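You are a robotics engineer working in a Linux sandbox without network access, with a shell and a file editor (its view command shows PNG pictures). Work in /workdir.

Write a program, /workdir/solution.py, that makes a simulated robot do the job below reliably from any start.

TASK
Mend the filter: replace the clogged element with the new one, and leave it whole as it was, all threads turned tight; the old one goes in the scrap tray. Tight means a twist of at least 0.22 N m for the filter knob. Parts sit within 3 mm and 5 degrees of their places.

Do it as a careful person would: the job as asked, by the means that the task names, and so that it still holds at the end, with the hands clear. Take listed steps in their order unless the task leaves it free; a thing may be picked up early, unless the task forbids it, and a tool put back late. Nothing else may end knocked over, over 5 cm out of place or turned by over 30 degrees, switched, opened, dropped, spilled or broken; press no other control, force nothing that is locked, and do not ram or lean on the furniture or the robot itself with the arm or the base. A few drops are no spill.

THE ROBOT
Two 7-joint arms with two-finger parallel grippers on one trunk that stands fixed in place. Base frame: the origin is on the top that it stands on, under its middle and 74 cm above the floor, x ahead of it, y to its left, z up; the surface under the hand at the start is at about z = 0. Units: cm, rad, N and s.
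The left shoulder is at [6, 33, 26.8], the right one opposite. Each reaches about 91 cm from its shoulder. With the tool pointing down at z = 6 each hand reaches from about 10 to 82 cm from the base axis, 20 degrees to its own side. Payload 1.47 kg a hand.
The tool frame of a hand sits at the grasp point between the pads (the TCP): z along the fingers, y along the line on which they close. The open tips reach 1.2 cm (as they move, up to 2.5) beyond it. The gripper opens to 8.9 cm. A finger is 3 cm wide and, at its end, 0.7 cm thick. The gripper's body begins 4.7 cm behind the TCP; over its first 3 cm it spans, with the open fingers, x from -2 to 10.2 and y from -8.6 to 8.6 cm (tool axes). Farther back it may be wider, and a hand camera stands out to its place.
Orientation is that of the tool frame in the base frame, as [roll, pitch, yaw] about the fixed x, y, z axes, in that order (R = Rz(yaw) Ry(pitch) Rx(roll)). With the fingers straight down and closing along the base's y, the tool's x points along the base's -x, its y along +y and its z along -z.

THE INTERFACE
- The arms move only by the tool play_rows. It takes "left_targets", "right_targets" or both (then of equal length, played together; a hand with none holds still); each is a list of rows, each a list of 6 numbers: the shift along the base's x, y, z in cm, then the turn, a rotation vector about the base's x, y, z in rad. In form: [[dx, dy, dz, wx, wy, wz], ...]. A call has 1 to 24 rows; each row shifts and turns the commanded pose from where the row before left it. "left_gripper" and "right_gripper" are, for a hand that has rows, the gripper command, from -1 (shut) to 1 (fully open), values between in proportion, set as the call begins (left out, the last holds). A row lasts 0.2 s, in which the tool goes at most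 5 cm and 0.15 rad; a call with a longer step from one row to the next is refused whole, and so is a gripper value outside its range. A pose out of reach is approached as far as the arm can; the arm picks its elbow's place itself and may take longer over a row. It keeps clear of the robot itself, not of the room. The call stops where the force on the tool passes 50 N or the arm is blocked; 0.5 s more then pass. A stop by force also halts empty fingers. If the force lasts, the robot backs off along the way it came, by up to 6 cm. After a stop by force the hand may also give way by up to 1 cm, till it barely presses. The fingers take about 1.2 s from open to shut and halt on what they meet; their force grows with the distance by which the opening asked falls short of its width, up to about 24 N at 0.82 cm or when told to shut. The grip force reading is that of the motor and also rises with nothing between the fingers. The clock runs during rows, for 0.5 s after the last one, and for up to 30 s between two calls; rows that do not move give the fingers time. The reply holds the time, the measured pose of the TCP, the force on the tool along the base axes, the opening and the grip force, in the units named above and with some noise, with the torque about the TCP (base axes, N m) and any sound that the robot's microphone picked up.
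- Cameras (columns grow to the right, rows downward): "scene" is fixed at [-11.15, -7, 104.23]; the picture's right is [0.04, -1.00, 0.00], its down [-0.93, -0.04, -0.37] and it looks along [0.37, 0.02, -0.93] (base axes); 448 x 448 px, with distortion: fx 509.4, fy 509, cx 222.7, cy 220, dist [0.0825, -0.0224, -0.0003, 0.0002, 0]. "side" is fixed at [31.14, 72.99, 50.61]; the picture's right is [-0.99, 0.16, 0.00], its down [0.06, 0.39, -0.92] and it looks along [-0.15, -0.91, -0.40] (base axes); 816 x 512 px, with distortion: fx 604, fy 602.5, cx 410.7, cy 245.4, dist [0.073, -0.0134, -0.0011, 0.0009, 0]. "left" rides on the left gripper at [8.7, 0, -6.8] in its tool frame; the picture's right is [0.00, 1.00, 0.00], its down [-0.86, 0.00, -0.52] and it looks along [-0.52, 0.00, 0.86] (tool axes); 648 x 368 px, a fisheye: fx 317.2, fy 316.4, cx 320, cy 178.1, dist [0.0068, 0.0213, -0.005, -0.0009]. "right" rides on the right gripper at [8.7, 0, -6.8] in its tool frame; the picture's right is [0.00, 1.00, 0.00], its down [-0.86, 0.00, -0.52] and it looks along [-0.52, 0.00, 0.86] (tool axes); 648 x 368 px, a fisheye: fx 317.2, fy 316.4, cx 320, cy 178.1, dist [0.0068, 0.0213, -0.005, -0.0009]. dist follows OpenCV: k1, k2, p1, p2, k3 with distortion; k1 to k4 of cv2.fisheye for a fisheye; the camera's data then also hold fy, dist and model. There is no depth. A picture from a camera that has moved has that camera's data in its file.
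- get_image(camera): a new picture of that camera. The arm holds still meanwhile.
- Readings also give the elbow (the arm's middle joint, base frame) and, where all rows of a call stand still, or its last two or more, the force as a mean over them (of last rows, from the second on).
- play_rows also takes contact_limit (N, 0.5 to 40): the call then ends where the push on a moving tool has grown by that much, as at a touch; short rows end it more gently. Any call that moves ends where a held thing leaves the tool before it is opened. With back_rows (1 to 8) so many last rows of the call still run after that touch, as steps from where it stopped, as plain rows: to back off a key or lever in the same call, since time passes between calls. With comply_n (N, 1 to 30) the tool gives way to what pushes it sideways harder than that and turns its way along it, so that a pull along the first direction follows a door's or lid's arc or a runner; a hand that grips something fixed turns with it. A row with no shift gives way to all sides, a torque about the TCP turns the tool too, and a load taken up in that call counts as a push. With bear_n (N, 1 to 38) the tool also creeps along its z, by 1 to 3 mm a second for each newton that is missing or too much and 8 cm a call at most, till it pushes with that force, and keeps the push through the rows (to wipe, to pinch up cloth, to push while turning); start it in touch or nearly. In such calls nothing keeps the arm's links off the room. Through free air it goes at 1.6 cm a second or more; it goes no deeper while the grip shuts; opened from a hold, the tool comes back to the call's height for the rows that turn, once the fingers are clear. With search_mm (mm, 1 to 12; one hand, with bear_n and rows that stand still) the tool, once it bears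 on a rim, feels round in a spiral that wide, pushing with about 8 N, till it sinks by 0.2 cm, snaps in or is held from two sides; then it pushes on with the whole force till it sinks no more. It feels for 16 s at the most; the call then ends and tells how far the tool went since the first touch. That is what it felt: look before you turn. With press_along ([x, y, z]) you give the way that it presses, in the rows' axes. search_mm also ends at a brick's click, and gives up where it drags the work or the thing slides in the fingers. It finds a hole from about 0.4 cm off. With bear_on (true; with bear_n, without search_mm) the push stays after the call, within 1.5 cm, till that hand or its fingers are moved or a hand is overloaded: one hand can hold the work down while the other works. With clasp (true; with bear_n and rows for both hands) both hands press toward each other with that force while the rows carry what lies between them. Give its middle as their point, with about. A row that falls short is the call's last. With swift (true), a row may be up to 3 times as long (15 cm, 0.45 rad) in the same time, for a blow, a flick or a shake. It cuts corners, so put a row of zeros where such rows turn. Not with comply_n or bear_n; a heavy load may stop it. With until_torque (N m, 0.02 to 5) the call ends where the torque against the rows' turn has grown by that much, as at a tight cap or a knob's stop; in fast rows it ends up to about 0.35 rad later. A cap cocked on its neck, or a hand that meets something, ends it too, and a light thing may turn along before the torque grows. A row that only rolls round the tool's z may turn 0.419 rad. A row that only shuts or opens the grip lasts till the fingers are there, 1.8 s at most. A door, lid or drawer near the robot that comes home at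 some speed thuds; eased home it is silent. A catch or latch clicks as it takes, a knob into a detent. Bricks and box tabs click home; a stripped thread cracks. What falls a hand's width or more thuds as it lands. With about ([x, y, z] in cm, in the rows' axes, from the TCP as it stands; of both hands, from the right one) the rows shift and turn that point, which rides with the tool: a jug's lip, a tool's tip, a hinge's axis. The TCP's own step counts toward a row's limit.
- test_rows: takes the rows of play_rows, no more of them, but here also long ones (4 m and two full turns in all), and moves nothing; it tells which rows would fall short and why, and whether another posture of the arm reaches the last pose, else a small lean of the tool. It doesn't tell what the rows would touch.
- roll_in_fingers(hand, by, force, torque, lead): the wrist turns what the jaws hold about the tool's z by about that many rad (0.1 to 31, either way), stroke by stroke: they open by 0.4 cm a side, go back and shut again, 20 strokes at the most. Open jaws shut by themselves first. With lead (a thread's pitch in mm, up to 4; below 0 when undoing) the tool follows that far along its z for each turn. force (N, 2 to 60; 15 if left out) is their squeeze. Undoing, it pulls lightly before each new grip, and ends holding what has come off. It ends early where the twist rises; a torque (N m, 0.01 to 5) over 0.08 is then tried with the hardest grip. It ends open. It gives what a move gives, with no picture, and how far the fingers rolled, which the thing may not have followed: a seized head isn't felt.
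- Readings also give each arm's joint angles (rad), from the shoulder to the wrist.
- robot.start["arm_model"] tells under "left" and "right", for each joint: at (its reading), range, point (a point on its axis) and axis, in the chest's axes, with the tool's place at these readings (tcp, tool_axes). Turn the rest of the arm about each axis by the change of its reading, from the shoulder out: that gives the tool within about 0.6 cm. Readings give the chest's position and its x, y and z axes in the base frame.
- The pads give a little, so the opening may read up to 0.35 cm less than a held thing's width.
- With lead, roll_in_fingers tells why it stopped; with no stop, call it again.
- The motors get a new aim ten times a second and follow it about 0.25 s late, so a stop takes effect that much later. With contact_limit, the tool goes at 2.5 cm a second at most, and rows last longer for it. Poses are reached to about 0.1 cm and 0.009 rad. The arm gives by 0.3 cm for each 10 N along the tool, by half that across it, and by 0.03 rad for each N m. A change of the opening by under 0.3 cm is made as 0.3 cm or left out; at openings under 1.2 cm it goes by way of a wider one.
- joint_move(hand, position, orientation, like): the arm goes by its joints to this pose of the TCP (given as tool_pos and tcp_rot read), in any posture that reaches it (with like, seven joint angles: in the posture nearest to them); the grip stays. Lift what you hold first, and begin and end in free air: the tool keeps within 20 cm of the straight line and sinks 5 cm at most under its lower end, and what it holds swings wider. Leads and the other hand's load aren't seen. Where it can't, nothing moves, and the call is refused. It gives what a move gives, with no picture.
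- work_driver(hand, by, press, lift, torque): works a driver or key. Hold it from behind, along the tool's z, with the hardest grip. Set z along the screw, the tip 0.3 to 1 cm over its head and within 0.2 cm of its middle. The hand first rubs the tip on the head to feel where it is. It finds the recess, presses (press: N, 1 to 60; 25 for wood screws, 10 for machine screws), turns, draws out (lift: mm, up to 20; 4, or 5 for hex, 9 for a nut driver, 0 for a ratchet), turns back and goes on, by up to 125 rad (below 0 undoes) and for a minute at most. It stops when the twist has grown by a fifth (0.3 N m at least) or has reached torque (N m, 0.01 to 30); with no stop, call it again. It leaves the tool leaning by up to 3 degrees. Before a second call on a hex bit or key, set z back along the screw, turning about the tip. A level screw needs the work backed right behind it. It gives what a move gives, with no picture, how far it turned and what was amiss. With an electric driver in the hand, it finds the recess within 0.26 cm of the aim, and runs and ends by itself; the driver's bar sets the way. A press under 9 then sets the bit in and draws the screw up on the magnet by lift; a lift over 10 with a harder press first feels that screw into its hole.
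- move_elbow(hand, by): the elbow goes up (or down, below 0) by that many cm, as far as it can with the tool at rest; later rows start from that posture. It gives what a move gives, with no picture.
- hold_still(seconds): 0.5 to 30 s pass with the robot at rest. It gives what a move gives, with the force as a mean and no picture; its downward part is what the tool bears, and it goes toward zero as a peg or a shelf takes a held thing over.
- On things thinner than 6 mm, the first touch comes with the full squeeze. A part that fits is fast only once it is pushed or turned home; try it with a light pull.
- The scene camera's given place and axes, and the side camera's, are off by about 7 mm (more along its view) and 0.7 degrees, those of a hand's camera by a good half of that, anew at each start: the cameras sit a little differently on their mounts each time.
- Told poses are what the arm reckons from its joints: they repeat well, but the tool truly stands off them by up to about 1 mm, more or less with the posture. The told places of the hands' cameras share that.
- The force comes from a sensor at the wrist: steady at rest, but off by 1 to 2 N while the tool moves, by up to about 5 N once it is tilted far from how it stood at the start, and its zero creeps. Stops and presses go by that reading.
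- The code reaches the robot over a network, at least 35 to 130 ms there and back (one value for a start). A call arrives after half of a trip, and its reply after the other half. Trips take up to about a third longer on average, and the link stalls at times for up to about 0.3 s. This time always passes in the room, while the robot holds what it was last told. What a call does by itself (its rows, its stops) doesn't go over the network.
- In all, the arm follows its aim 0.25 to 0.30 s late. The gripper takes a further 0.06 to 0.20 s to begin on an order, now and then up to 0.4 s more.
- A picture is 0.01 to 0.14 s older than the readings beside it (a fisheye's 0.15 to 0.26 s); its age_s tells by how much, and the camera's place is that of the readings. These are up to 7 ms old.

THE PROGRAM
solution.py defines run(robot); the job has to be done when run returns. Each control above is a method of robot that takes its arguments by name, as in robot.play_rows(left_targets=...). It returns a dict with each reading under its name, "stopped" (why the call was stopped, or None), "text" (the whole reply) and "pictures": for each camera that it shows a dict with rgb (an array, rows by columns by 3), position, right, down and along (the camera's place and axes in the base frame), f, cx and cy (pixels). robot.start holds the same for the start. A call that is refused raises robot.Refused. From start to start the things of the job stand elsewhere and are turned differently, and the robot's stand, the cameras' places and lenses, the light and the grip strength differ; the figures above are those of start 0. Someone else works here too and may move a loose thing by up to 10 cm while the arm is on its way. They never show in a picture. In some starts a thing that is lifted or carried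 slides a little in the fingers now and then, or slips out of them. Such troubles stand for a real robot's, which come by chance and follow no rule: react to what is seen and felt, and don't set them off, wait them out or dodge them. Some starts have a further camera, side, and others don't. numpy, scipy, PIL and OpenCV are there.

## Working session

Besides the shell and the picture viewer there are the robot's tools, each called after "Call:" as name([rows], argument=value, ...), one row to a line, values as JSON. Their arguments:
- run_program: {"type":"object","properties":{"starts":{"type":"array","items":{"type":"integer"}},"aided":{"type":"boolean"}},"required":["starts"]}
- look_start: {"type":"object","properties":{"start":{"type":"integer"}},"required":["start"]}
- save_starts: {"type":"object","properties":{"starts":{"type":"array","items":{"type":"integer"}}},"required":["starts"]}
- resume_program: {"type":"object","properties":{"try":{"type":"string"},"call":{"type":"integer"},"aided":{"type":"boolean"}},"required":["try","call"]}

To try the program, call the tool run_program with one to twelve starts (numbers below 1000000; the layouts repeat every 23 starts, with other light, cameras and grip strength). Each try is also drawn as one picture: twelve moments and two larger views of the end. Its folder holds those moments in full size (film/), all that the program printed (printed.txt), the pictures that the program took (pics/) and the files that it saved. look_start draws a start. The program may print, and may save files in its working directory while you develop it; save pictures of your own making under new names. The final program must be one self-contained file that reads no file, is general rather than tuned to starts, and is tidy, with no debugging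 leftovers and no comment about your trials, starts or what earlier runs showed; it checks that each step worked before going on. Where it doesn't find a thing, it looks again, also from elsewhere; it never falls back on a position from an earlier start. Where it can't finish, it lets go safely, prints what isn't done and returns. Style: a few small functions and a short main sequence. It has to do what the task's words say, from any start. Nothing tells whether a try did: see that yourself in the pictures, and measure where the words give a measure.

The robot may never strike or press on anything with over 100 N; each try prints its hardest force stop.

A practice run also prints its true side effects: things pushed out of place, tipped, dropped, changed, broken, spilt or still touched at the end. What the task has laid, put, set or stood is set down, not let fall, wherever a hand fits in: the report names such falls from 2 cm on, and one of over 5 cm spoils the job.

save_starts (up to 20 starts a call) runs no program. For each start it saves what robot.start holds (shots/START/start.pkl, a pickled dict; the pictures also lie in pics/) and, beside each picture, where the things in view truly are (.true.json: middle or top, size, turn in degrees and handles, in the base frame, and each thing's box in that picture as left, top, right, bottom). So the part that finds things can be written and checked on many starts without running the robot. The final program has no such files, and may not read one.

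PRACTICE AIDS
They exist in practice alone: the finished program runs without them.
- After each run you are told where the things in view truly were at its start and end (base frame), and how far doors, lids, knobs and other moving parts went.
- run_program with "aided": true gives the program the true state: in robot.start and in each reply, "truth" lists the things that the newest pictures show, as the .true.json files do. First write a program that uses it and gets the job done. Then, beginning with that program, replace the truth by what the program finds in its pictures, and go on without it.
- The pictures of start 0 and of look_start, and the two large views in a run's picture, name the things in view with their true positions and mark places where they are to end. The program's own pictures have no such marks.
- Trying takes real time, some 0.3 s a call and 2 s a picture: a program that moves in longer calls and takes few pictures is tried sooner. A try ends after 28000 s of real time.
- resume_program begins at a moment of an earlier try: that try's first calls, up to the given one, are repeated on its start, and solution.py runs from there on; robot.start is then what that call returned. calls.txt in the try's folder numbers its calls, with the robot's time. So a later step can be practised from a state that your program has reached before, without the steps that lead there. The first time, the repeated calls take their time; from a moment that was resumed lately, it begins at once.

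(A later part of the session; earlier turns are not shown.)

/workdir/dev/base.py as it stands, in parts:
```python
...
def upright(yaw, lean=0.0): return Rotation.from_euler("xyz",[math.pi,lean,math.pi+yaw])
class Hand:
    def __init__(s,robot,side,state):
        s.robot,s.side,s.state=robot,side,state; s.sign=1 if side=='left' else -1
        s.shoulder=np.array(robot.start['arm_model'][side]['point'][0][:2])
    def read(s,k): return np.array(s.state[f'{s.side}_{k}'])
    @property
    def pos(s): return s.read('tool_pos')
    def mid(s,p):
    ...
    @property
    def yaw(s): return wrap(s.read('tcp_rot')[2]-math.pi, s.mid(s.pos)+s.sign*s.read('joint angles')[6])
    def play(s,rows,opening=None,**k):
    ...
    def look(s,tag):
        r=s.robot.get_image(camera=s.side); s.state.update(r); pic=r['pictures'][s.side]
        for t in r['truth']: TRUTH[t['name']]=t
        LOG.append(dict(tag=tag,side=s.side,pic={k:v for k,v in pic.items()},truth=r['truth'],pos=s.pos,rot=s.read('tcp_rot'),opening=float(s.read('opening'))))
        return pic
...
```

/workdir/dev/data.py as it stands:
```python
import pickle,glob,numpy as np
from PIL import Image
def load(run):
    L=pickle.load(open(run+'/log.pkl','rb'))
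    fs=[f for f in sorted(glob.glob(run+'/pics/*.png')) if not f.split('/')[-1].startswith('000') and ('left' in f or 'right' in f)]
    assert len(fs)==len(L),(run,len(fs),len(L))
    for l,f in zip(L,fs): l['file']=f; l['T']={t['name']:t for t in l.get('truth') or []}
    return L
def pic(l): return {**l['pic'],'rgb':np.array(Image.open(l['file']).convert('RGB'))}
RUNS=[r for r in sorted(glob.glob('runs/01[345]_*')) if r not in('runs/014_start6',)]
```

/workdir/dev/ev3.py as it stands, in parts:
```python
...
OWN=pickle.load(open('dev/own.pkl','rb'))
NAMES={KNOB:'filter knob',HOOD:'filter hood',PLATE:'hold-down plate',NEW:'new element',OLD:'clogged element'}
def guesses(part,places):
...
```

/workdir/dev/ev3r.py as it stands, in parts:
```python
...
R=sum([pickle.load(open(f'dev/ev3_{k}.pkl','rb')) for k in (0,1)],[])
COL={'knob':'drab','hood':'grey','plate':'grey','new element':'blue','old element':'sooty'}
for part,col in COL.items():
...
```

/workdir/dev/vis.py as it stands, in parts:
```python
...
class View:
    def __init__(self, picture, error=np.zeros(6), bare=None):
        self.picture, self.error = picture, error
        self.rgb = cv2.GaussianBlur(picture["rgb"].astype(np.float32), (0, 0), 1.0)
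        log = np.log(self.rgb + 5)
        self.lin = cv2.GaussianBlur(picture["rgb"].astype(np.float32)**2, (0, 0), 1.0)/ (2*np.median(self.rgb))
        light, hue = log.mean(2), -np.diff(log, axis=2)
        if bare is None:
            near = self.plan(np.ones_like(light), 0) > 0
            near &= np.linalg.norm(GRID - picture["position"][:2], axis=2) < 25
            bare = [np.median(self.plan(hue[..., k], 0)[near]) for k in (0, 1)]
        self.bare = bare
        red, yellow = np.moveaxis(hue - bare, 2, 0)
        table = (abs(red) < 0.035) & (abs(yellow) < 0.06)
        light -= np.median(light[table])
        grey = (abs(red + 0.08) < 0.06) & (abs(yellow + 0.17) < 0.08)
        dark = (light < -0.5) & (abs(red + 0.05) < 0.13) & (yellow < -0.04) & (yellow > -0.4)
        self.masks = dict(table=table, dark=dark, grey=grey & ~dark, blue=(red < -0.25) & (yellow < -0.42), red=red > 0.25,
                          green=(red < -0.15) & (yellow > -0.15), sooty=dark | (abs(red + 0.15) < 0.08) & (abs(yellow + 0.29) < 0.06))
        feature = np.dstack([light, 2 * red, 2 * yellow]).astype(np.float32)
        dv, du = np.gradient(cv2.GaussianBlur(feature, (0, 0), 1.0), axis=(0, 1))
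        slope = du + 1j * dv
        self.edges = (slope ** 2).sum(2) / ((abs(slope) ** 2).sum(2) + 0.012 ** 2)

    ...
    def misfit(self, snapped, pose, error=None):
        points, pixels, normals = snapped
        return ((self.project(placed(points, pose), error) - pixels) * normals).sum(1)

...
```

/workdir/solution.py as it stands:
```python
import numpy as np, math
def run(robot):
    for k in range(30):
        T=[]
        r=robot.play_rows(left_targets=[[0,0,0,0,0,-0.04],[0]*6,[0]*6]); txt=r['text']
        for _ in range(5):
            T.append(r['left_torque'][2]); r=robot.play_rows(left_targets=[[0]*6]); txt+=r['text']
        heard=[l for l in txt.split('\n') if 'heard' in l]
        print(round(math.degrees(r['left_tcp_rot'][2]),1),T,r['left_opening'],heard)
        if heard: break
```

```bash
cd /workdir && cat > src.py <<'E'
"""Replace the clogged element of the vacuum filter.

The left hand takes off knob, hood and plate and later builds the filter up again; the right hand
carries the old element to the scrap tray. Parts are found by matching their outlines in the hand
cameras' pictures, and are set down and fitted by touch. Units are cm, rad and N.

A part's pose is (x, y, z of its foot, yaw, tilt, roll). A hand's pose is (x, y, z, yaw, lean),
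where yaw points to the side of its camera and a positive lean lowers that side.
"""
from dataclasses import dataclass, replace

import cv2
import numpy as np
from numpy import pi
from numpy.linalg import norm
from scipy import ndimage
from scipy.optimize import least_squares
from scipy.spatial.transform import Rotation

TIGHT = 0.38             # N m at the knob, well over the 0.22 asked for
LEAD = 0.125 / (2 * pi)  # of the knob's thread, per rad
STROKES = 11             # half turns from the thread's bite to tight
BITE = -0.26             # a wing that bites at this angle ends as it stood
HOVER = 21               # TCP height that clears all but the leaflet
SURE = 0.65              # outline score from which a part counts as seen
LOOKOUTS = np.array([[x, y, 34, yaw, 0] for x, y, yaw in
                     [(32, 14, 0), (38, -2, 0), (28, -8, -pi / 2), (36, 30, -pi / 2), (36, 34, 0), (28, 48, pi / 2)]])
YAWS = np.arange(16) * pi / 8
STILL = [0] * 6
CELL = 0.5
GRID = np.moveaxis(np.mgrid[-10:75:CELL, -70:70:CELL], 0, -1)


class Mishap(Exception):
    """A step did not go as meant."""


# ---- Shapes ----

def ring(radius, z, count=36):
    angle = np.linspace(0, 2 * pi, count, endpoint=False)
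    return np.c_[radius * np.cos(angle), radius * np.sin(angle), np.full(count, z)]


def cylinder(radius, foot, top):
    return np.r_[ring(radius, foot), ring(radius, top)]


def block(width, length, foot, top, fillet):
    corners = [[x * (width / 2 - fillet), y * (length / 2 - fillet), z]
               for x in (-1, 1) for y in (-1, 1) for z in (foot + fillet, top - fillet)]
    ball = np.vstack([ring(fillet * np.cos(a), fillet * np.sin(a), 12) for a in np.linspace(-1.5, 1.5, 7)])
    return (np.array(corners)[:, None] + ball).reshape(-1, 3)


def sheet(back, front, side, z):
    return [[x, y, z] for x in np.linspace(back, front, 4) for y in np.linspace(-side, side, 7)]


@dataclass(eq=False)
class Part:
    name: str
    colour: str
    solids: list  # convex pieces, as points
    rims: list    # (radius, z) of the circles on its top
    rests: list   # (tilt, roll) in which it can lie when it does not stand
    width: float  # between the fingers
    grasp: float  # TCP above its foot when it stands
    waist: float  # where along its axis it is gripped when it lies
    seat: float   # z of its foot in the filter


KNOB = Part("knob", "drab", [block(1.3, 4.4, 1.2, 3.0, 0.3), cylinder(1.0, 0, 1.3)], [],
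            [(1.78, 0), (pi, 0), (0.8, pi / 2), (pi / 2, pi / 2)], 1.3, 3.8, 2.9, 12.5)
HOOD = Part("hood", "grey", [cylinder(4.2, 0, 7.05), cylinder(1.8, 7, 9.05)], [(4.2, 7.05), (1.8, 9.05), (0.48, 9.05)],
            [(pi / 2, 0)], 3.6, 10.25, 10.05, 3.4)
PLATE = Part("plate", "grey", [cylinder(2.7, 0.2, 0.3), cylinder(1.1, 0, 1.6)], [(1.1, 1.6), (0.48, 1.6)],
             [(2.46, 0), (pi, 0)], 2.2, 2.9, 0.15, 8.9)
NEW = Part("new element", "blue", [cylinder(2.8, 0, 5.5)], [(1.17, 5.5)], [(pi / 2, 0)], 5.5, 5.4, 4.0, 3.4)
OLD = replace(NEW, name="old element", colour="sooty")

# Fingers, linkage, camera and wrist, in the tool frame.
GRIPPER = np.vstack([sheet(-2, 2, 5.5, 1.5), sheet(-3, 3, 9, -3), sheet(3, 13, 3, -4.5),
                     *(ring(5, z, 8) for z in (-10, -16, -22, -28))])


def wrap(angle, middle=0, period=2 * pi):
    return middle + (angle - middle + period / 2) % period - period / 2


def at(pose, z):
    return np.array([*pose[:2], z, *pose[3:]])


def placed(points, pose):
    return Rotation.from_euler("zyz", pose[:2:-1]).apply(points) + pose[:3]


def body(part, pose):
    return placed(np.vstack(part.solids), pose)


def resting(part, place, yaw, tilt, roll):
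    """The pose of a part whose head is over the place and whose lowest point is level with it."""
    pose = np.array([0, 0, 0, yaw, tilt, roll])
    pose[:3] = np.subtract(place, [*placed([0, 0, part.grasp - 1.3], pose)[:2], body(part, pose)[:, 2].min()])
    return pose


def grips(part, pose):
    """Hand poses that grip the part, and for each the lean at which it would then stand upright."""
    yaw, tilt = pose[3:5]
    yaws = [yaw, yaw + pi] if tilt else [yaw - pi / 2, yaw + pi / 2] if part is KNOB else YAWS
    point = placed([0, 0, part.waist], pose) + [0, 0, 1.3] if tilt else placed([0, 0, part.grasp], pose)
    poses = np.array([[*point[:2], max(point[2], PLATE.grasp), y, lean] for y in yaws for lean in (0, 0.45)])
    return poses, poses[:, 4] - tilt * np.cos(poses[:, 3] - yaw)


# ---- Seeing ----

class View:
    """A hand camera's picture, with its colours told apart from the table's tint, and its edges."""

    def __init__(self, picture, error, tint):
        self.picture, self.error = picture, error
        rgb = picture["rgb"].astype(np.float32)
        self.linear = cv2.GaussianBlur(rgb ** 2, (0, 0), 1) / (2 * np.median(rgb))
        log = np.log(cv2.GaussianBlur(rgb, (0, 0), 1) + 5)
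        light, hue = log.mean(2), -np.diff(log, axis=2)
        if tint is None:
            below = (self.plan(np.ones_like(light), 0) > 0) & (norm(GRID - picture["position"][:2], axis=2) < 25)
            tint = np.median(self.plan(hue, 0)[below], axis=0)
        self.tint = tint
        red, yellow = np.moveaxis(hue - tint, 2, 0)
        table = (abs(red) < 0.035) & (abs(yellow) < 0.06)
        light -= np.median(light[table])
        grey = (abs(red + 0.08) < 0.06) & (abs(yellow + 0.17) < 0.08)
        dark = (light < -0.5) & (abs(red + 0.05) < 0.13) & (abs(yellow + 0.22) < 0.18)
        blue = (red < -0.25) & (yellow < -0.42)
        slate = (abs(red + 0.15) < 0.08) & (abs(yellow + 0.29) < 0.06)
        self.masks = dict(table=table, grey=grey & ~dark, drab=grey | dark, blue=blue, red=red > 0.25,
                          sooty=(dark | slate) & (cv2.blur(blue * 1.0, (81, 81)) < 0.01))
        down, across = np.gradient(cv2.GaussianBlur(np.dstack([light, 2 * red, 2 * yellow]), (0, 0), 1), axis=(0, 1))
        slope = across + 1j * down
        self.edges = np.pad((slope ** 2).sum(2) / ((abs(slope) ** 2).sum(2) + 0.012 ** 2), (0, 1))

    def project(self, points, error=None):
        """Pixels of points; error is the camera's shift and turn on its mount."""
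        camera, error = self.picture, self.error if error is None else error
        axes = np.array([camera["right"], camera["down"], camera["along"]])
        ray = ((points - camera["position"]) @ axes.T - error[:3]) @ Rotation.from_rotvec(error[3:]).as_matrix()
        off = np.hypot(ray[..., 0], ray[..., 1]) + 1e-9
        angle = np.minimum(np.arctan2(off, ray[..., 2]), 1.5)
        scale = angle * np.polyval([*camera["dist"][::-1], 1], angle ** 2) / off
        return ray[..., :2] * scale[..., None] * [camera["f"], camera["fy"]] + [camera["cx"], camera["cy"]]

    def plan(self, image, z):
        """The image as it lies on the grid at that height."""
        pixels = self.project(np.dstack([GRID, np.full(GRID.shape[:2], z)]))
        return cv2.remap(image.astype(np.float32), pixels.astype(np.float32), None, cv2.INTER_LINEAR)

    def patches(self, colour, z):
        """Middles of the patches of that colour near the table, those that stand out most first."""
        plan = self.plan(self.masks[colour], z)
        strength = ndimage.gaussian_filter(plan, 1 / CELL) - 1.2 * ndimage.gaussian_filter(plan, 4 / CELL)
        strength *= ndimage.gaussian_filter(self.plan(self.masks["table"], z), 4 / CELL) > 0.03
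        peaks = (strength == ndimage.maximum_filter(strength, 9)) & (strength > 0.1)
        return GRID[peaks][np.argsort(-strength[peaks])]

    def tray(self):
        """The middle of the red tray, or None."""
        red = (self.plan(self.masks["red"], 2.5) > 0.5).astype(np.uint8)
        for contour in cv2.findContours(red, cv2.RETR_EXTERNAL, cv2.CHAIN_APPROX_SIMPLE)[0]:
            (column, row), size, _ = cv2.minAreaRect(contour)
            if 10 < min(size) * CELL and max(size) * CELL < 21:
                return GRID[round(row), round(column)]

    def outline(self, part, pose):
        """Points on the part's visible edges, and their normals in the picture as complex numbers."""
        pixels = [self.project(placed(solid, pose)).astype(np.float32) for solid in part.solids]
        hulls = [cv2.convexHull(p, returnPoints=False)[:, 0] for p in pixels]
        loops = [(solid[hull], [p[h] for p, h in zip(pixels, hulls) if h is not hull])
                 for solid, hull in zip(part.solids, hulls)]
        for radius, z in part.rims:
            middle, above = placed([[0, 0, z], [0, 0, z + 1]], pose)
            if (above - middle) @ (self.picture["position"] - middle) > 0:
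                loops.append((ring(radius, z), []))
        points, normals = [], []
        for loop, covers in loops:
            loop = np.r_[loop, loop[:1]]
            length = np.r_[0, np.cumsum(norm(np.diff(self.project(placed(loop, pose)), axis=0), axis=1))]
            steps = np.linspace(0, length[-1], int(np.clip(length[-1] / 3, 16, 50)), endpoint=False)
            dots = np.column_stack([np.interp(steps, length, column) for column in loop.T])
            uv = self.project(placed(dots, pose))
            along = (np.roll(uv, -1, 0) - np.roll(uv, 1, 0)) @ [1, 1j]
            shown = [all(cv2.pointPolygonTest(cover, tuple(p), False) < 0 for cover in covers) for p in uv]
            points.append(dots[shown])
            normals.append(1j * np.exp(1j * np.angle(along[shown])))
        return np.vstack(points), np.hstack(normals)

    def slide(self, part, pose, reach):
        """The best level shift of the outline within reach: its score (1 at best) and the pose."""
        points, normals = self.outline(part, pose)
        points = placed(points, pose)
        middle = points.mean(0)
        step = norm(middle - self.picture["position"]) / 140
        count = int(reach / step)
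        shifts = np.mgrid[-count:count + 1, -count:count + 1, 0:1].reshape(3, -1).T * step
        pixels = self.project(points) + (self.project(middle + shifts) - self.project(middle))[:, None]
        u, v = np.rint(pixels).astype(int).clip(-1, np.array(self.edges.shape[::-1]) - 1).T
        scores = (normals.conj() ** 2 @ self.edges[v, u]).real / len(points)
        return scores.max(), pose + [*shifts[scores.argmax()], 0, 0, 0]

    def snap(self, part, pose, reach):
        """A function that gives the outline's distances from the best edges within reach (pixels)."""
        points, normals = self.outline(part, pose)
        normals = np.c_[normals.real, normals.imag]
        steps = np.arange(-reach - 1, reach + 1.1, 0.25)
        lines = self.project(placed(points, pose))[:, None] + steps[:, None] * normals[:, None]
        profile = cv2.remap(self.linear, lines.astype(np.float32), None, cv2.INTER_LINEAR,
                            borderMode=cv2.BORDER_REPLICATE)
        change = profile[:, 8:] - profile[:, :-8]
        contrast = norm(np.dstack([change.mean(2), 2 * np.diff(change, axis=2)]), axis=2)
        best = contrast.argmax(1)
        weight = np.minimum(contrast.max(1) / 15, 1) * (best > 0) * (best < contrast.shape[1] - 1)
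        edge = lines[np.arange(len(best)), best + 4]
        return lambda pose, error=None: ((self.project(placed(points, pose), error) - edge) * normals).sum(1) * weight

    def guesses(self, part, floor, rests):
        """For each patch of the part's colour and each way of resting, the pose that suits best."""
        for place in self.patches(part.colour, floor + part.grasp - 1.3)[:10]:
            for tilt, roll in rests:
                tries = [self.slide(part, resting(part, [*place, floor], yaw, tilt, roll), 2.5)
                         for yaw in (YAWS if tilt % pi or part is KNOB else [0])]
                score, pose = max(tries, key=lambda found: found[0])
                if score > 0.5:
                    yield refine([self], part, pose)


def refine(views, part, pose, free=None):
    """The pose after fitting its free entries (place and yaw, if none are named) to the edges."""
    free = np.eye(6)[free or ([0, 1, 3] if part is KNOB or pose[4] % pi else [0, 1])]
    for reach in (5, 3, 2):
        misfits = [view.snap(part, pose, reach) for view in views]
        fit = least_squares(lambda d: np.hstack([d, *(misfit(pose + d @ free) for misfit in misfits)]),
                            np.zeros(len(free)), loss="cauchy", f_scale=0.7)
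        pose = pose + fit.x @ free
    return pose


def agreed(views, part, poses, slack):
    """The pose that the views bear out best, or None unless two of them show it."""
    scores = np.array([[view.slide(part, pose, slack)[0] for view in views] for pose in poses]).reshape(-1, len(views))
    support = np.maximum(scores - 0.5, 0).sum(1) * ((scores > SURE).sum(1) >= 2)
    return poses[support.argmax()] if support.any() else None


def calibrated(views, part, pose):
    """The part's pose, fitted together with the camera's error, which the views take on."""
    error, free = views[0].error, np.eye(6)[[0, 1, 3]]
    for reach in (2.0, 0.4):
        misfits = [view.snap(part, refine([view], part, view.slide(part, pose, reach)[1]), 2) for view in views]
        fit = least_squares(lambda v: np.hstack([v[2:] / [1, 0.1, 0.1, 0.2, 0.0015, 0.0015, 0.0015],
                                                 *(misfit(pose + v[:3] @ free, v[3:]) for misfit in misfits)]),
                            np.r_[0, 0, 0, error], loss="soft_l1", x_scale=[1, 1, 0.3, 1, 1, 1, 0.05, 0.05, 0.05])
        pose, error = pose + fit.x[:3] @ free, fit.x[3:]
        for view in views:
            view.error = error
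    return pose


# ---- Moving ----

class Hand:
    """One arm. Its twist is its yaw from the line that leads out from its shoulder."""

    def __init__(self, robot, side):
        self.robot, self.side, self.reply = robot, side, robot.start
        self.sign = 1 if side == "left" else -1
        self.shoulder = np.array(robot.start["arm_model"][side]["point"][0][:2])
        self.lookouts = LOOKOUTS * [1, self.sign, 1, self.sign, 1]
        self.error, self.tint = np.zeros(6), None
        self.held = 0  # width of what it holds

    def read(self, name):
        return np.array(self.reply[f"{self.side}_{name}"])

    @property
    def pose(self):
        return np.array([*self.read("tool_pos"), *self.read("tcp_rot")[:0:-1]])

    @property
    def twist(self):
        return wrap(self.polar(self.pose)[3], self.sign * self.read("joint angles")[6])

    def polar(self, poses):
        """Radius and azimuth from the shoulder, z, twist and lean."""
        x, y, z, yaw, lean = np.transpose(poses)
        offset = x - self.shoulder[0] + 1j * (y - self.shoulder[1])
        return np.array([abs(offset), np.angle(offset), z, wrap(yaw - np.angle(offset)), lean])

    def rows(self, stops, count):
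        """So many rows to each stop in turn, on arcs round the shoulder."""
        corners = self.polar([self.pose, *stops])
        corners[3, 0] = self.twist
        steps = np.arange(count * len(stops) + 1) / count
        radius, azimuth, z, twist, lean = (np.interp(steps, range(len(c)), c) for c in corners)
        angles = np.c_[np.full(len(steps), pi), lean, azimuth + twist]
        angles[0] = self.read("tcp_rot")
        turns = Rotation.from_euler("xyz", angles)
        shifts = np.diff([radius * np.cos(azimuth), radius * np.sin(azimuth), z]).T
        return np.c_[shifts, (turns[1:] * turns[:-1].inv()).as_rotvec()]

    def route(self, pose, height):
        return [at(self.pose, max(self.pose[2], height)), at(pose, max(pose[2], height)), pose]

    def reaches(self, pose):
        rows = self.rows(self.route(pose, HOVER), 8)
        return "every row is in reach" in self.robot.test_rows(**{f"{self.side}_targets": rows.tolist()})["text"]

    def play(self, rows, **options):
        """Play the rows; tells whether a limit among the options ended them."""
        for first in range(0, len(rows), 24):
            targets = {f"{self.side}_targets": np.array(rows[first:first + 24], float).tolist()}
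            self.reply = self.robot.play_rows(**targets, **options)
            stopped = self.reply["stopped"]
            if self.read("opening") < self.held - 0.6 or "left the tool" in self.reply["text"]:
                self.held = 0
                raise Mishap("it slipped out of the fingers")
            if stopped and not options:
                raise Mishap(stopped)
            if stopped:
                return True
        return False

    def move(self, pose, step=3, **options):
        rows = self.rows([pose], 8)
        count = int(8 * max(norm(rows[:, :3], axis=1).max() / step, norm(rows[:, 3:], axis=1).max() / 0.13)) + 1
        stopped = self.play(self.rows([pose], count), **options)
        if not stopped and norm(self.pose[:3] - pose[:3]) > 1:
            raise Mishap("the arm fell short")
        return stopped

    def travel(self, pose, height=HOVER):
        """Up, across and, minding what it meets, down."""
        up, across, down = self.route(pose, height)
        if up[2] > self.pose[2] + 0.3:
            self.move(up)
        self.move(across)
        if down[2] < across[2] and self.move(down, contact_limit=8):
            raise Mishap("something is in the way")

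    def touch(self, pose):
        return self.move(pose, step=0.15, contact_limit=2.5)

    def turn(self, angle, lead=0.0, **options):
        count = int(abs(angle) / 0.3) + 1
        return self.play([[0, 0, lead * angle / count, 0, 0, angle / count]] * count, **options)

    def shut(self):
        self.play([STILL], **{f"{self.side}_gripper": -1})
        self.held = self.read("opening")

    def open(self):
        self.held = 0
        self.play([STILL], **{f"{self.side}_gripper": 1})

    def let_go(self):
        """Lower what it holds until that is borne, open and rise."""
        if self.held:
            self.touch(at(self.pose, 2))
        self.release()

    def release(self):
        self.open()
        self.move(at(self.pose, max(self.pose[2], HOVER)))

    def stow(self):
        self.travel(np.array([30, 44 * self.sign, 34, 0, 0]))


# ---- The knob's thread ----

def comes_up(hand):
    """Whether the knob follows a light pull."""
    z = hand.pose[2]
    hand.play([[0, 0, 0.15, 0, 0, 0]] * 2 + [STILL])
    risen = hand.pose[2] - z
    hand.play([[0, 0, -0.3, 0, 0, 0]])
    return risen > 0.15


def regrip(hand, point, twist):
    """Take the wing again, by half turns as near to that twist as may be."""
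    hand.open()
    hand.turn(wrap(hand.twist, twist, pi) - hand.twist)
    hand.move(np.array([*point, hand.pose[3], 0]))
    hand.shut()


def unscrew(hand, point):
    for _ in range(STROKES + 6):
        angle = max(pi / 2 - hand.twist, 0)
        hand.turn(angle, LEAD)
        point = point + [0, 0, LEAD * angle]
        if comes_up(hand):
            return
        regrip(hand, point, -1)
    raise Mishap("it does not come off")


def torque(hand):
    hand.play([STILL])
    return hand.read("torque")[2]


def tighten(hand):
    for _ in range(20):
        hand.turn(-0.04)
        if np.mean([torque(hand) for _ in range(4)]) > TIGHT:
            return True
    return False


# ---- The job ----

class Job:
    def __init__(self, robot):
        self.left, self.right = Hand(robot, "left"), Hand(robot, "right")
        self.bare = np.zeros(GRID.shape[:2], bool)  # cells in which the table has been seen
        self.poses = {}                             # of the parts whose places are known
        self.axis = self.wing = None                # the filter's, and the yaw of its knob

    def look(self, hand, pose=None):
        if pose is not None:
            hand.travel(pose)
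        view = View(hand.robot.get_image(camera=hand.side)["pictures"][hand.side], hand.error, hand.tint)
        hand.tint = view.tint
        self.bare |= view.plan(view.masks["table"], 0) > 0.9
        return view

    def seat(self, part):
        return np.array([*self.axis, part.seat, self.wing, 0, 0])

    def heights(self):
        """How high things stand on the grid; where the table was never seen, they count as tall."""
        heights = 30.0 * ndimage.binary_opening(~self.bare, np.ones((3, 3)), border_value=1)
        heights[(abs(GRID - self.axis) < [7.5, 14]).all(2)] = 3
        heights[norm(GRID - self.axis, axis=2) < 5.5] = 6
        for part, pose in self.poses.items():
            points = body(part, pose)
            near = (abs(GRID - points[:, :2].mean(0)) < np.ptp(points[:, :2], axis=0) / 2 + 0.5).all(2)
            heights[near] = np.maximum(heights[near] % 30, points[:, 2].max())
        return heights

    def choose(self, hand, poses, costs):
        """The index of the hand pose in reach that costs least and keeps the gripper clearest."""
        turns = Rotation.from_euler("xyz", np.c_[np.full(len(poses), pi), poses[:, :2:-1]]).as_matrix()
        points = GRIPPER @ turns.transpose(0, 2, 1) + poses[:, None, :3]
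        cells = (points[..., :2] - GRID[0, 0]).T / CELL
        depths = ndimage.map_coordinates(self.heights(), cells, order=0, mode="nearest").T - points[..., 2]
        twists = abs(hand.polar(poses)[3])
        for index in np.argsort(costs + depths.clip(0, 2).sum(1) + twists)[:300]:
            if twists[index] < 2.7 and hand.reaches(poses[index]):
                return index
        raise Mishap("it is out of reach")

    def calibrate(self, hand, part, pose):
        """Look at the part on the filter from both sides to learn its pose and the camera's error."""
        azimuth = hand.polar([*pose[:3], 0, 0])[1]
        for turn in (pi / 2, pi / 3):
            views = [self.look(hand, np.array([*pose[:2], z, azimuth + side * turn, 0]))
                     for side, z in ((1, 26), (1, 19), (-1, 19), (-1, 26))]
            pose = calibrated(views, part, pose)
            if min(view.slide(part, pose, 0)[0] for view in views) > 0.55:
                hand.error = views[0].error
                return pose
        raise Mishap(f"the {part.name} is not clearly seen")

    def search(self, hand, part):
        """Look for the part from all sides; one that is seen nowhere may be felt for on the filter."""
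        views = [self.look(hand, lookout) for lookout in hand.lookouts]
        poses = [pose for view in views for floor, rests in ((0, [(0, 0), *part.rests]), (part.seat, [(0, 0)]))
                 for pose in view.guesses(part, floor, rests)]
        pose = agreed(views, part, poses, 0.3)
        return self.seat(part) if pose is None else pose

    def confirm(self, hand, part, pose):
        view = self.look(hand)
        pose = refine([view], part, view.slide(part, pose, 1.5)[1])
        if view.slide(part, pose, 0)[0] < SURE - 0.05:
            raise Mishap("it is no longer where it was")
        return pose

    def take(self, hand, part):
        """Grip the part. Tells whether it is held squarely, and the lean that sets it upright."""
        pose = self.poses.pop(part) if part in self.poses else self.search(hand, part)
        mounted = norm(pose[:2] - self.axis) < 1
        if mounted:
            pose[:2] = self.axis
        poses, leans = grips(part, pose)
        index = self.choose(hand, poses, 8 * poses[:, 4] + 20 * abs(leans - leans.clip(-1.25, 0.45)))
        for z in (HOVER, poses[index, 2]):
            hand.travel(at(grips(part, pose)[0][index], z))
            if not mounted:
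                pose = self.confirm(hand, part, pose)
        grip = grips(part, pose)[0][index]
        hand.move(grip)
        hand.shut()
        if hand.held < 1 or not pose[4] and abs(hand.held - part.width) > 0.4:
            hand.held = 0
            raise Mishap("the fingers missed it")
        if mounted and part is KNOB:
            unscrew(hand, grip[:3])
        return not (pose[4] or grip[4]), leans[index].clip(-1.25, 0.45)

    def set_down(self, hand, part, pose):
        """Carry the part to about that hand pose and lower it until it is borne."""
        hand.travel(at(pose, pose[2] + 2.5), max(HOVER, 15.5 + part.grasp))
        if not hand.touch(at(pose, pose[2] - 2)):
            raise Mishap("nothing bears it")
        hand.release()

    def put_aside(self, hand, part, lean=0):
        room = ndimage.distance_transform_edt(self.heights() == 0)[::4, ::4] * CELL
        spots = GRID[::4, ::4]
        free = (room > 5) & (abs(norm(spots - hand.shoulder, axis=2) - 40) < 16)
        costs = 3 * np.maximum(9 - room[free], 0) + 0.3 * norm(spots[free] - hand.pose[:2], axis=1)
        poses = np.array([[*spot, part.grasp, yaw, lean] for spot in spots[free] for yaw in YAWS])
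        pose = poses[self.choose(hand, poses, np.repeat(costs, len(YAWS)))]
        self.set_down(hand, part, pose)
        if abs(lean) < 0.5:
            self.poses[part] = np.array([*pose[:2], 0, pose[3] + pi / 2, 0, 0])
        return True

    def put_in_tray(self, hand, part):
        for lookout in hand.lookouts:
            middle = self.look(hand, lookout).tray()
            for _ in range(3):
                if middle is not None and norm(middle - hand.pose[:2]) > 1.5:
                    middle = self.look(hand, np.array([*middle, HOVER + 3, 0, 0])).tray()
            if middle is not None:
                self.set_down(hand, part, np.array([*middle, part.grasp + 0.4, 0, 0]))
                after = self.look(hand, np.array([*middle, HOVER + 3, 0, 0])).tray()
                return after is not None and norm(after - middle) < 3.5
        return False

    def fit(self, hand, part):
        """Lower the part over the rod, feeling for the way, until it is at the height of its seat."""
        poses = grips(part, self.seat(part))[0][::2]
        home = poses[self.choose(hand, poses, 0)]
        hand.travel(at(home, 15.5 + part.grasp))
        hand.touch(at(home, home[2] - 0.6))
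        for _ in range(2):
            if hand.pose[2] > home[2] + 0.25:
                hand.play([STILL] * 2, bear_n=5, search_mm=6)
        if hand.pose[2] > home[2] + 0.25:
            return False
        hand.release()
        self.poses[part] = self.seat(part)
        return True

    def screw_on(self, hand, part):
        """Set the knob on the rod and turn it until it is tight, which has to take the whole thread."""
        start = np.array([*self.axis, HOVER, self.wing + pi / 2 + BITE, 0])
        start[3] = wrap(start[3], hand.polar(start)[1] + 1, pi)
        hand.travel(start)
        hand.touch(at(start, part.seat + part.grasp))
        point = np.array([*self.axis, hand.pose[2]])
        for stroke in range(STROKES + 6):
            angle = -2 - hand.twist
            if hand.turn(angle, LEAD, until_torque=0.12) and tighten(hand):
                hand.release()
                return stroke >= STROKES - 2
            point = point + [0, 0, LEAD * angle]
            if stroke == 0 and comes_up(hand):
                return False
            regrip(hand, point, 1)
        raise Mishap("it does not get tight")

    def bring(self, hand, part, deliver):
        """Take the part and deliver it; one that sits badly in the fingers is set down and taken anew."""
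        for _ in range(8):
            try:
                square, lean = self.take(hand, part)
                if square and deliver(hand, part):
                    return
                if hand.held:
                    self.put_aside(hand, part, lean)
            except Mishap as mishap:
                print(f"The {part.name}: {mishap}.")
                hand.let_go()
        raise Mishap(f"the {part.name} could not be brought to its place")

    def find_filter(self):
        self.right.stow()
        views = [self.look(self.left, lookout) for lookout in self.left.lookouts]
        pose = agreed(views, KNOB, [p for view in views for p in view.guesses(KNOB, KNOB.seat, [(0, 0)])], 1.2)
        if pose is None:
            raise Mishap("the filter is not seen")
        pose = self.calibrate(self.left, KNOB, pose)
        self.axis, self.wing = pose[:2], pose[3]
        self.poses = {part: self.seat(part) for part in (OLD, PLATE, HOOD, KNOB)}

    def open_filter(self):
        for part in (KNOB, HOOD, PLATE):
            self.bring(self.left, part, self.put_aside)
        self.left.stow()

    def scrap_old_element(self):
        self.look(self.right, self.right.lookouts[0])
        self.calibrate(self.right, OLD, self.seat(OLD))
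        self.bring(self.right, OLD, self.put_in_tray)
        self.right.stow()

    def fit_new_element(self):
        self.bring(self.left, NEW, self.fit)

    def close_filter(self):
        for part in (PLATE, HOOD):
            self.bring(self.left, part, self.fit)
        self.bring(self.left, KNOB, self.screw_on)
        self.left.stow()


def run(robot):
    job = Job(robot)
    steps = [job.find_filter, job.open_filter, job.scrap_old_element, job.fit_new_element, job.close_filter]
    try:
        while steps:
            steps[0]()
            steps.pop(0)
    except (Mishap, robot.Refused) as trouble:
        print(f"Stopped: {trouble}. Not done: {', '.join(step.__name__.replace('_', ' ') for step in steps)}.")
        for hand in (job.left, job.right):
            hand.let_go()
E
cat > dev/hook.py <<'E'


# ======== dev hook (never in the final program) ========
import pickle, time, traceback
np.set_printoptions(suppress=True, precision=2, linewidth=200)
LOG, TRUTH, STATE = [], {}, dict(t=0, tag='')
NAMES = {KNOB: 'filter knob', HOOD: 'filter hood', PLATE: 'hold-down plate', NEW: 'new element', OLD: 'clogged element'}
_print, F = print, None
def print(*a): _print(f"{STATE['t']:.0f}", *a, file=F, flush=True)
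def note(r):
    STATE['t'] = r.get('t', STATE['t'])
    for t in r.get('truth') or []: TRUTH[t['name']] = t
    extra = [l for l in r['text'].split('\n') if not l.startswith(('t:', 'left_', 'right_', 'chest', 'taken', 'head', 'truth')) and 'joints allow' not in l and 'as was asked' not in l]
    if extra: print('   >>', [e[:110] for e in extra])
class Spy:
    def __init__(s, robot): s.robot, s.start, s.Refused, s.tests = robot, robot.start, robot.Refused, 0
    def play_rows(s, **k):
        r = s.robot.play_rows(**k); note(r); return r
    def test_rows(s, **k):
        s.tests += 1; return s.robot.test_rows(**k)
    def get_image(s, camera):
        r = s.robot.get_image(camera=camera); STATE['t'] = r['t']
        for t in r.get('truth') or []: TRUTH[t['name']] = t
        LOG.append(dict(tag=STATE['tag'], t=r['t'], side=camera, pic={k: v for k, v in r['pictures'][camera].items() if k != 'rgb'}, truth=r.get('truth'), pos=np.array(r[camera + '_tool_pos']), rot=np.array(r[camera + '_tcp_rot'])))
        return r
def truth(part):
    t = TRUTH.get(NAMES[part]); return t and f"truth {t['centre']} yaw {t['yaw']} tilt {t['tilt']}"
def spy(cls, name, after):
    inner = getattr(cls, name)
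    def outer(self, *a, **k):
        old = STATE['tag']; STATE['tag'] = name + ''.join(' ' + x.name for x in a if isinstance(x, Part)); t0 = time.process_time()
        try: r = inner(self, *a, **k)
        finally: tag, STATE['tag'] = STATE['tag'], old
        text = after(self, a, r)
        if text: print(tag, text, f'cpu {time.process_time() - t0:.1f}' if time.process_time() - t0 > 2 else '')
        return r
    setattr(cls, name, outer)
def mid(part, pose):
    b = body(part, pose); return (b.min(0) + b.max(0)) / 2
def after_cal(j, a, r):
    LOG[-1]['cal'] = (a[0].error, a[0].tint); return f"{r[[0, 1, 3]]} error {a[0].error[:3]} {np.degrees(a[0].error[3:])} {truth(a[1])}"
spy(Job, 'calibrate', after_cal)
spy(Job, 'search', lambda j, a, r: f"{r} mid {mid(a[1], r)} {truth(a[1])}")
spy(Job, 'confirm', lambda j, a, r: f"{r} shift {(r - a[2])[[0, 1, 3]]} {truth(a[1])}")
def after_choose(j, a, r):
    n, a[0].robot.tests = a[0].robot.tests, 0; return f"{a[1][r]} twist {a[0].polar(a[1][r])[3]:.2f} of {len(a[1])} tests {n}"
spy(Job, 'choose', after_choose)
spy(Job, 'take', lambda j, a, r: f"{r} held {a[0].held} at {a[0].pose}")
spy(Job, 'fit', lambda j, a, r: f"{r}")
spy(Job, 'screw_on', lambda j, a, r: f"{r} yaw {np.degrees(a[0].pose[3]):.0f} wing {np.degrees(j.wing):.0f}")
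spy(Job, 'put_in_tray', lambda j, a, r: f"{r} {a[0].pose} {truth(OLD)} tray {TRUTH.get('scrap tray', {}).get('centre')}")
spy(Hand, 'touch', lambda h, a, r: f"{r} z {h.pose[2]:.2f} to {a[0][2]:.2f}")
spy(View, 'tray', lambda v, a, r: f"{r}")
_torque = torque
def torque(hand):
    STATE.setdefault('T', []).append(float(_torque(hand))); return STATE['T'][-1]
_heights = Job.heights
def heights(self):
    h = _heights(self); STATE.setdefault('H', []).append(h.astype(np.float16)); return h
Job.heights = heights
#INJECT
_run = run
def run(robot):
    global F
    F = open('log.txt', 'w')
    try: _run(Spy(robot))
    except Exception: print('CRASH', traceback.format_exc()); _print('CRASH')
    finally:
        print('torques', np.array(STATE.get('T', [])[-8:]), len(STATE.get('T', [])) // 4); print('END')
        pickle.dump(LOG, open('log.pkl', 'wb')); np.savez_compressed('heights.npz', np.array(STATE.get('H', [])))
E
cat > dev/build.py <<'E'
import sys
inject=open(sys.argv[1]).read() if len(sys.argv)>1 else ''
open('solution.py','w').write(open('src.py').read()+open('dev/hook.py').read().replace('#INJECT',inject))
E
python dev/build.py && python -c "import solution" && wc -l src.py && cat > dev/ev5.py <<'E'
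import sys; sys.path[:0]=['dev','.']
from data import *; from src import *; import time
np.set_printoptions(suppress=True,precision=2,linewidth=200)
OWN=pickle.load(open('dev/own.pkl','rb'))
for r in RUNS:
    L=load(r); S=[l for l in L if l['tag']=='survey' and l['side']=='left']; err,tint=OWN[r,'left']; t0=time.time()
    V=[View(pic(l),np.zeros(6),tint) for l in S[:2]]+[View(pic([l for l in L if l['tag']=='calib'][0]),np.zeros(6),tint)]
    G=[p for v in V for p in v.guesses(KNOB,KNOB.seat,[(0,0)])]; p=agreed(V,KNOB,G,1.2); T=S[1]['T']
    print(r,len(G),p[:2]-T['filter knob']['centre'][:2],p[3].round(2),np.array([v.slide(KNOB,p,1.2)[0] for v in V]),end=' ')
    print('tray',[v.tray()-T['scrap tray']['centre'][:2] if v.tray() is not None else None for v in [View(pic(l),*OWN.get((r,'right'),(np.zeros(6),None))) for l in L if l['side']=='right' and l['tag'].startswith(('survey','near','held clogged element carried'))]],round(time.time()-t0,1))
E
python dev/ev5.py
```

```text
636 src.pyTraceback (most recent call last):
  File "/workdir/dev/ev5.py", line 8, in <module>
    G=[p for v in V for p in v.guesses(KNOB,KNOB.seat,[(0,0)])]; p=agreed(V,KNOB,G,1.2); T=S[1]['T']
                                                                                           ~^^^
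IndexError: list index out of range
```

```bash
cd /workdir && sed -i "s/T=S\[1\]\['T'\]/T={**L[0]['T'],**S[0]['T'],**[l for l in L if l['tag']=='calib'][0]['T']}/; s/for r in RUNS:/for r in RUNS[1:]:/" dev/ev5.py && python dev/ev5.py
```

```text
runs/014_start3 8 [ 0.31 -0.24] -0.01 [0.   0.89 0.81] tray [array([-0.3,  0. ])] 0.9
runs/014_start5 8 [-0.46  0.2 ] 3.13 [0.   0.88 0.79] tray [array([-0.3,  0. ]), array([0.2, 1. ]), array([-0.3, -1. ])] 1.0
runs/014_start7 5 [0.84 0.08] 3.15 [0.   0.88 0.85] tray [array([0.2, 0. ]), array([0.2, 1. ]), array([ 0.2, -0.5])] 0.9
runs/014_start8 10 [ 0.35 -0.26] -0.01 [0.   0.91 0.87] tray [array([0.2, 0. ]), array([0.2, 1.5]), array([ 0.2, -0.5])] 1.0
runs/014_start9 8 [ 0.46 -0.12] 3.13 [0.   0.84 0.77] tray [array([-0.3,  0. ]), array([0.2, 1. ]), array([0.2, 0. ])] 0.9
runs/015_start11 8 [0.09 0.19] -0.02 [0.   0.8  0.69] tray [array([0.2, 0. ]), array([0.2, 1. ]), array([ 0.2, -0.5])] 0.9
runs/015_start12 7 [0.22 0.12] 3.15 [0.   0.85 0.84] tray [array([-0.3,  0. ]), array([0.2, 1. ]), array([ 0.2, -0.5])] 0.9
runs/015_start14 5 [0.24 0.61] 0.01 [0.   0.85 0.84] tray [array([-0.3,  0. ]), array([0.2, 1. ]), array([ 0.2, -0.5])] 0.9
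runs/015_start15 6 [0.48 0.15] -0.01 [0.   0.83 0.84] tray [array([-0.3,  0. ]), array([0.2, 1. ]), array([ 0.2, -0.5])] 0.9
runs/015_start16 8 [-0.23 -0.22] 0.01 [0.   0.81 0.84] tray [array([0.2, 0. ]), array([0.2, 2. ]), array([ 0.2, -0.5])] 1.0
runs/015_start17 6 [ 0.06 -0.35] -0.0 [0.   0.78 0.85] tray [array([-0.3,  0. ]), array([0.2, 1.5]), array([0.2, 0. ])] 0.8
runs/015_start19 7 [-0.03 -0.25] 0.02 [0.   0.89 0.9 ] tray [array([0.2, 0. ]), array([0.2, 1.5]), array([-0.3, -0.5])] 0.9
runs/015_start20 8 [0.21 0.23] 3.11 [0.   0.86 0.77] tray [array([0.2, 0. ]), array([0.2, 1. ]), array([0.2, 0. ])] 1.0
runs/015_start21 7 [-0.06 -0.16] -0.01 [0.   0.86 0.76] tray [array([-0.3,  0. ]), array([0.2, 1. ]), array([-0.3, -0.5])] 0.9
runs/015_start22 3 [0.3  0.44] 3.13 [0.   0.88 0.72] tray [array([0.2, 0. ]), array([0.2, 1. ]), array([ 0.2, -1. ])] 0.8
runs/015_start3 7 [ 0.3  -0.24] 3.13 [0.   0.86 0.84] tray [array([0.2, 0. ]), array([0.2, 1. ]), array([ 0.2, -0.5])] 0.9
runs/015_start6 6 [ 0.27 -0.23] 0.01 [0.   0.83 0.85] tray [array([0.2, 0. ])] 0.8
```

Call:
run_program(starts=[0,2,4,10,13,18], aided=true)

```text
start 0: the program ran to its end; ended at 13 s after 5 calls; force stops 0; side effects: none; picture: runs/018_start0/film.png
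truly, at the start (base frame, cm): new element middle [18.7, 21.7, 2.8], turned -18.0 degrees; hold-down plate middle [22.3, 0.0, 9.7], turned -90.0 degrees; filter hood middle [22.3, 0.0, 7.9], turned -90.0 degrees; filter knob middle [22.3, 0.0, 14.0], turned -90.0 degrees; clogged element middle [22.3, 0.0, 6.2], turned -90.0 degrees; tray top [25.8, -33.0, 0.4], turned -90.0 degrees; leaflet middle [50.8, -4.7, 13.3], turned -87.0 degrees; scrap tray middle [25.8, -33.0, 1.8], turned -90.0 degrees; tool box lid middle [55.2, 47.0, 16.7], turned to -0.0 degrees (shut 0.0, open 105.0)
truly, at the end (base frame, cm): new element middle [18.7, 21.7, 2.8], turned -18.0 degrees; hold-down plate middle [22.3, 0.0, 9.7], turned -90.0 degrees; filter hood middle [22.3, 0.0, 7.9], turned -90.0 degrees; filter knob middle [22.3, 0.0, 14.0], turned -90.0 degrees; clogged element middle [22.3, 0.0, 6.2], turned -90.0 degrees; tray top [25.8, -33.0, 0.4], turned -90.0 degrees; scrap tray middle [25.8, -33.0, 1.8], turned -90.0 degrees; leaflet middle [50.8, -4.7, 13.3], turned -87.0 degrees; tool box lid middle [55.2, 47.0, 16.7], turned to -0.0 degrees (shut 0.0, open 105.0)
truly, parts that move: tool box lid turns from 0 (shut) to 105 (open) degrees: -0 at the start, -0 to -0 on the way, -0 at the end
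CRASH

start 2: the program ran to its end; ended at 12 s after 5 calls; force stops 0; side effects: none; picture: runs/018_start2/film.png
truly, at the start (base frame, cm): new element middle [35.8, -0.8, 2.8], turned 97.0 degrees; hold-down plate middle [22.3, -5.0, 9.7], turned -90.0 degrees; filter hood middle [22.3, -5.0, 7.9], turned -90.0 degrees; filter knob middle [22.3, -5.0, 14.0], turned -90.0 degrees; clogged element middle [22.3, -5.0, 6.2], turned -90.0 degrees; tray top [25.8, -38.0, 0.4], turned -90.0 degrees; leaflet middle [53.9, -7.1, 13.3], turned -96.0 degrees
truly, at the end (base frame, cm): new element middle [35.8, -0.8, 2.8], turned 97.0 degrees; hold-down plate middle [22.3, -5.0, 9.7], turned -90.0 degrees; filter hood middle [22.3, -5.0, 7.9], turned -90.0 degrees; filter knob middle [22.3, -5.0, 14.0], turned -90.0 degrees; clogged element middle [22.3, -5.0, 6.2], turned -90.0 degrees; tray top [25.8, -38.0, 0.4], turned -90.0 degrees; scrap tray middle [25.8, -38.0, 1.8], turned -90.0 degrees; leaflet middle [53.9, -7.1, 13.3], turned -96.0 degrees; tool box lid middle [55.2, 42.0, 16.7], turned to -0.0 degrees (shut 0.0, open 105.0)
truly, parts that move: tool box lid turns from 0 (shut) to 105 (open) degrees: -0 at the start, -0 to -0 on the way, -0 at the end
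CRASH

start 4: the program ran to its end; ended at 12 s after 5 calls; force stops 0; side effects: none; picture: runs/018_start4/film.png
truly, at the start (base frame, cm): new element middle [10.3, 22.1, 2.8], turned 82.0 degrees; hold-down plate middle [27.3, 10.0, 9.7], turned -90.0 degrees; filter hood middle [27.3, 10.0, 7.9], turned -90.0 degrees; filter knob middle [27.3, 10.0, 14.0], turned -90.0 degrees; clogged element middle [27.3, 10.0, 6.2], turned -90.0 degrees; tray top [30.8, -23.0, 0.4], turned -90.0 degrees; leaflet middle [46.8, 11.5, 13.3], turned -91.0 degrees; scrap tray middle [30.8, -23.0, 1.8], turned -90.0 degrees
truly, at the end (base frame, cm): new element middle [10.3, 22.1, 2.8], turned 82.0 degrees; hold-down plate middle [27.3, 10.0, 9.7], turned -90.0 degrees; filter hood middle [27.3, 10.0, 7.9], turned -90.0 degrees; filter knob middle [27.3, 10.0, 14.0], turned -90.0 degrees; clogged element middle [27.3, 10.0, 6.2], turned -90.0 degrees; tray top [30.8, -23.0, 0.4], turned -90.0 degrees; leaflet middle [46.8, 11.5, 13.3], turned -91.0 degrees; scrap tray middle [30.8, -23.0, 1.8], turned -90.0 degrees
CRASH

start 10: the program ran to its end; ended at 12 s after 5 calls; force stops 0; side effects: none; picture: runs/018_start10/film.png
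truly, at the start (base frame, cm): new element middle [14.9, 10.6, 2.8], turned -162.0 degrees; hold-down plate middle [27.3, 0.0, 9.7], turned -90.0 degrees; filter hood middle [27.3, 0.0, 7.9], turned -90.0 degrees; filter knob middle [27.3, 0.0, 14.0], turned -90.0 degrees; clogged element middle [27.3, 0.0, 6.2], turned -90.0 degrees; tray top [30.8, -33.0, 0.4], turned -90.0 degrees; leaflet middle [57.5, -4.0, 13.3], turned -84.0 degrees; scrap tray middle [30.8, -33.0, 1.8], turned -90.0 degrees
truly, at the end (base frame, cm): new element middle [14.9, 10.6, 2.8], turned -162.0 degrees; hold-down plate middle [27.3, 0.0, 9.7], turned -90.0 degrees; filter hood middle [27.3, 0.0, 7.9], turned -90.0 degrees; filter knob middle [27.3, 0.0, 14.0], turned -90.0 degrees; clogged element middle [27.3, 0.0, 6.2], turned -90.0 degrees; tray top [30.8, -33.0, 0.4], turned -90.0 degrees; scrap tray middle [30.8, -33.0, 1.8], turned -90.0 degrees; leaflet middle [57.5, -4.0, 13.3], turned -84.0 degrees
CRASH

start 13: the program ran to its end; ended at 13 s after 5 calls; force stops 0; side effects: none; picture: runs/018_start13/film.png
truly, at the start (base frame, cm): new element middle [15.3, 18.6, 2.8], turned 5.0 degrees; hold-down plate middle [22.3, 5.0, 9.7], turned -90.0 degrees; filter hood middle [22.3, 5.0, 7.9], turned -90.0 degrees; filter knob middle [22.3, 5.0, 14.0], turned -90.0 degrees; clogged element middle [22.3, 5.0, 6.2], turned -90.0 degrees; tray top [25.8, -28.0, 0.4], turned -90.0 degrees; leaflet middle [46.2, 5.2, 13.3], turned -108.0 degrees; scrap tray middle [25.8, -28.0, 1.8], turned -90.0 degrees
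truly, at the end (base frame, cm): new element middle [15.3, 18.6, 2.8], turned 5.0 degrees; hold-down plate middle [22.3, 5.0, 9.7], turned -90.0 degrees; filter hood middle [22.3, 5.0, 7.9], turned -90.0 degrees; filter knob middle [22.3, 5.0, 14.0], turned -90.0 degrees; clogged element middle [22.3, 5.0, 6.2], turned -90.0 degrees; tray top [25.8, -28.0, 0.4], turned -90.0 degrees; leaflet middle [46.2, 5.2, 13.3], turned -108.0 degrees; scrap tray middle [25.8, -28.0, 1.8], turned -90.0 degrees
CRASH

start 18: the program ran to its end; ended at 12 s after 5 calls; force stops 0; side effects: none; picture: runs/018_start18/film.png
truly, at the start (base frame, cm): new element middle [20.8, 24.5, 2.8], turned -98.0 degrees; hold-down plate middle [27.3, 10.0, 9.7], turned -90.0 degrees; filter hood middle [27.3, 10.0, 7.9], turned -90.0 degrees; filter knob middle [27.3, 10.0, 14.0], turned -90.0 degrees; clogged element middle [27.3, 10.0, 6.2], turned -90.0 degrees; tray top [30.8, -23.0, 0.4], turned -90.0 degrees; leaflet middle [52.4, 9.4, 13.3], turned -85.0 degrees; scrap tray middle [30.8, -23.0, 1.8], turned -90.0 degrees
truly, at the end (base frame, cm): new element middle [20.8, 24.5, 2.8], turned -98.0 degrees; hold-down plate middle [27.3, 10.0, 9.7], turned -90.0 degrees; filter hood middle [27.3, 10.0, 7.9], turned -90.0 degrees; filter knob middle [27.3, 10.0, 14.0], turned -90.0 degrees; clogged element middle [27.3, 10.0, 6.2], turned -90.0 degrees; tray top [30.8, -23.0, 0.4], turned -90.0 degrees; leaflet middle [52.4, 9.4, 13.3], turned -85.0 degrees; scrap tray middle [30.8, -23.0, 1.8], turned -90.0 degrees
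CRASH
```

```bash
cd /workdir && cat runs/018_start0/log.txt | tail -20
```

```text
12 CRASH Traceback (most recent call last):
  File "solution.py", line 702, in run
    try: _run(Spy(robot))
         ~~~~^^^^^^^^^^^^
  File "solution.py", line 631, in run
    steps[0]()
    ~~~~~~~~^^
  File "solution.py", line 597, in find_filter
    views = [self.look(self.left, lookout) for lookout in self.left.lookouts]
             ~~~~~~~~~^^^^^^^^^^^^^^^^^^^^
  File "solution.py", line 437, in look
    view = View(hand.robot.get_image(camera=hand.side)["pictures"][hand.side], hand.error, hand.tint)
                ~~~~~~~~~~~~~~~~~~~~^^^^^^^^^^^^^^^^^^
  File "solution.py", line 658, in get_image
    r = s.robot.get_image(camera=camera); STATE['t'] = r['t']
                                                       ~^^^^^
KeyError: 't'

12 torques [] 0
12 END
```

```bash
cd /workdir && sed -i "s/; STATE\['t'\] = r\['t'\]$//; s/t=r\['t'\], side=camera/t=STATE['t'], side=camera/; s/, pos=np.array(r\[camera + '_tool_pos'\]), rot=np.array(r\[camera + '_tcp_rot'\])//" dev/hook.py && grep -n "get_image" -A3 dev/hook.py && python dev/build.py
```

```text
21:    def get_image(s, camera):
22:        r = s.robot.get_image(camera=camera)
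23-        for t in r.get('truth') or []: TRUTH[t['name']] = t
24-        LOG.append(dict(tag=STATE['tag'], t=STATE['t'], side=camera, pic={k: v for k, v in r['pictures'][camera].items() if k != 'rgb'}, truth=r.get('truth')))
25-        return r
```

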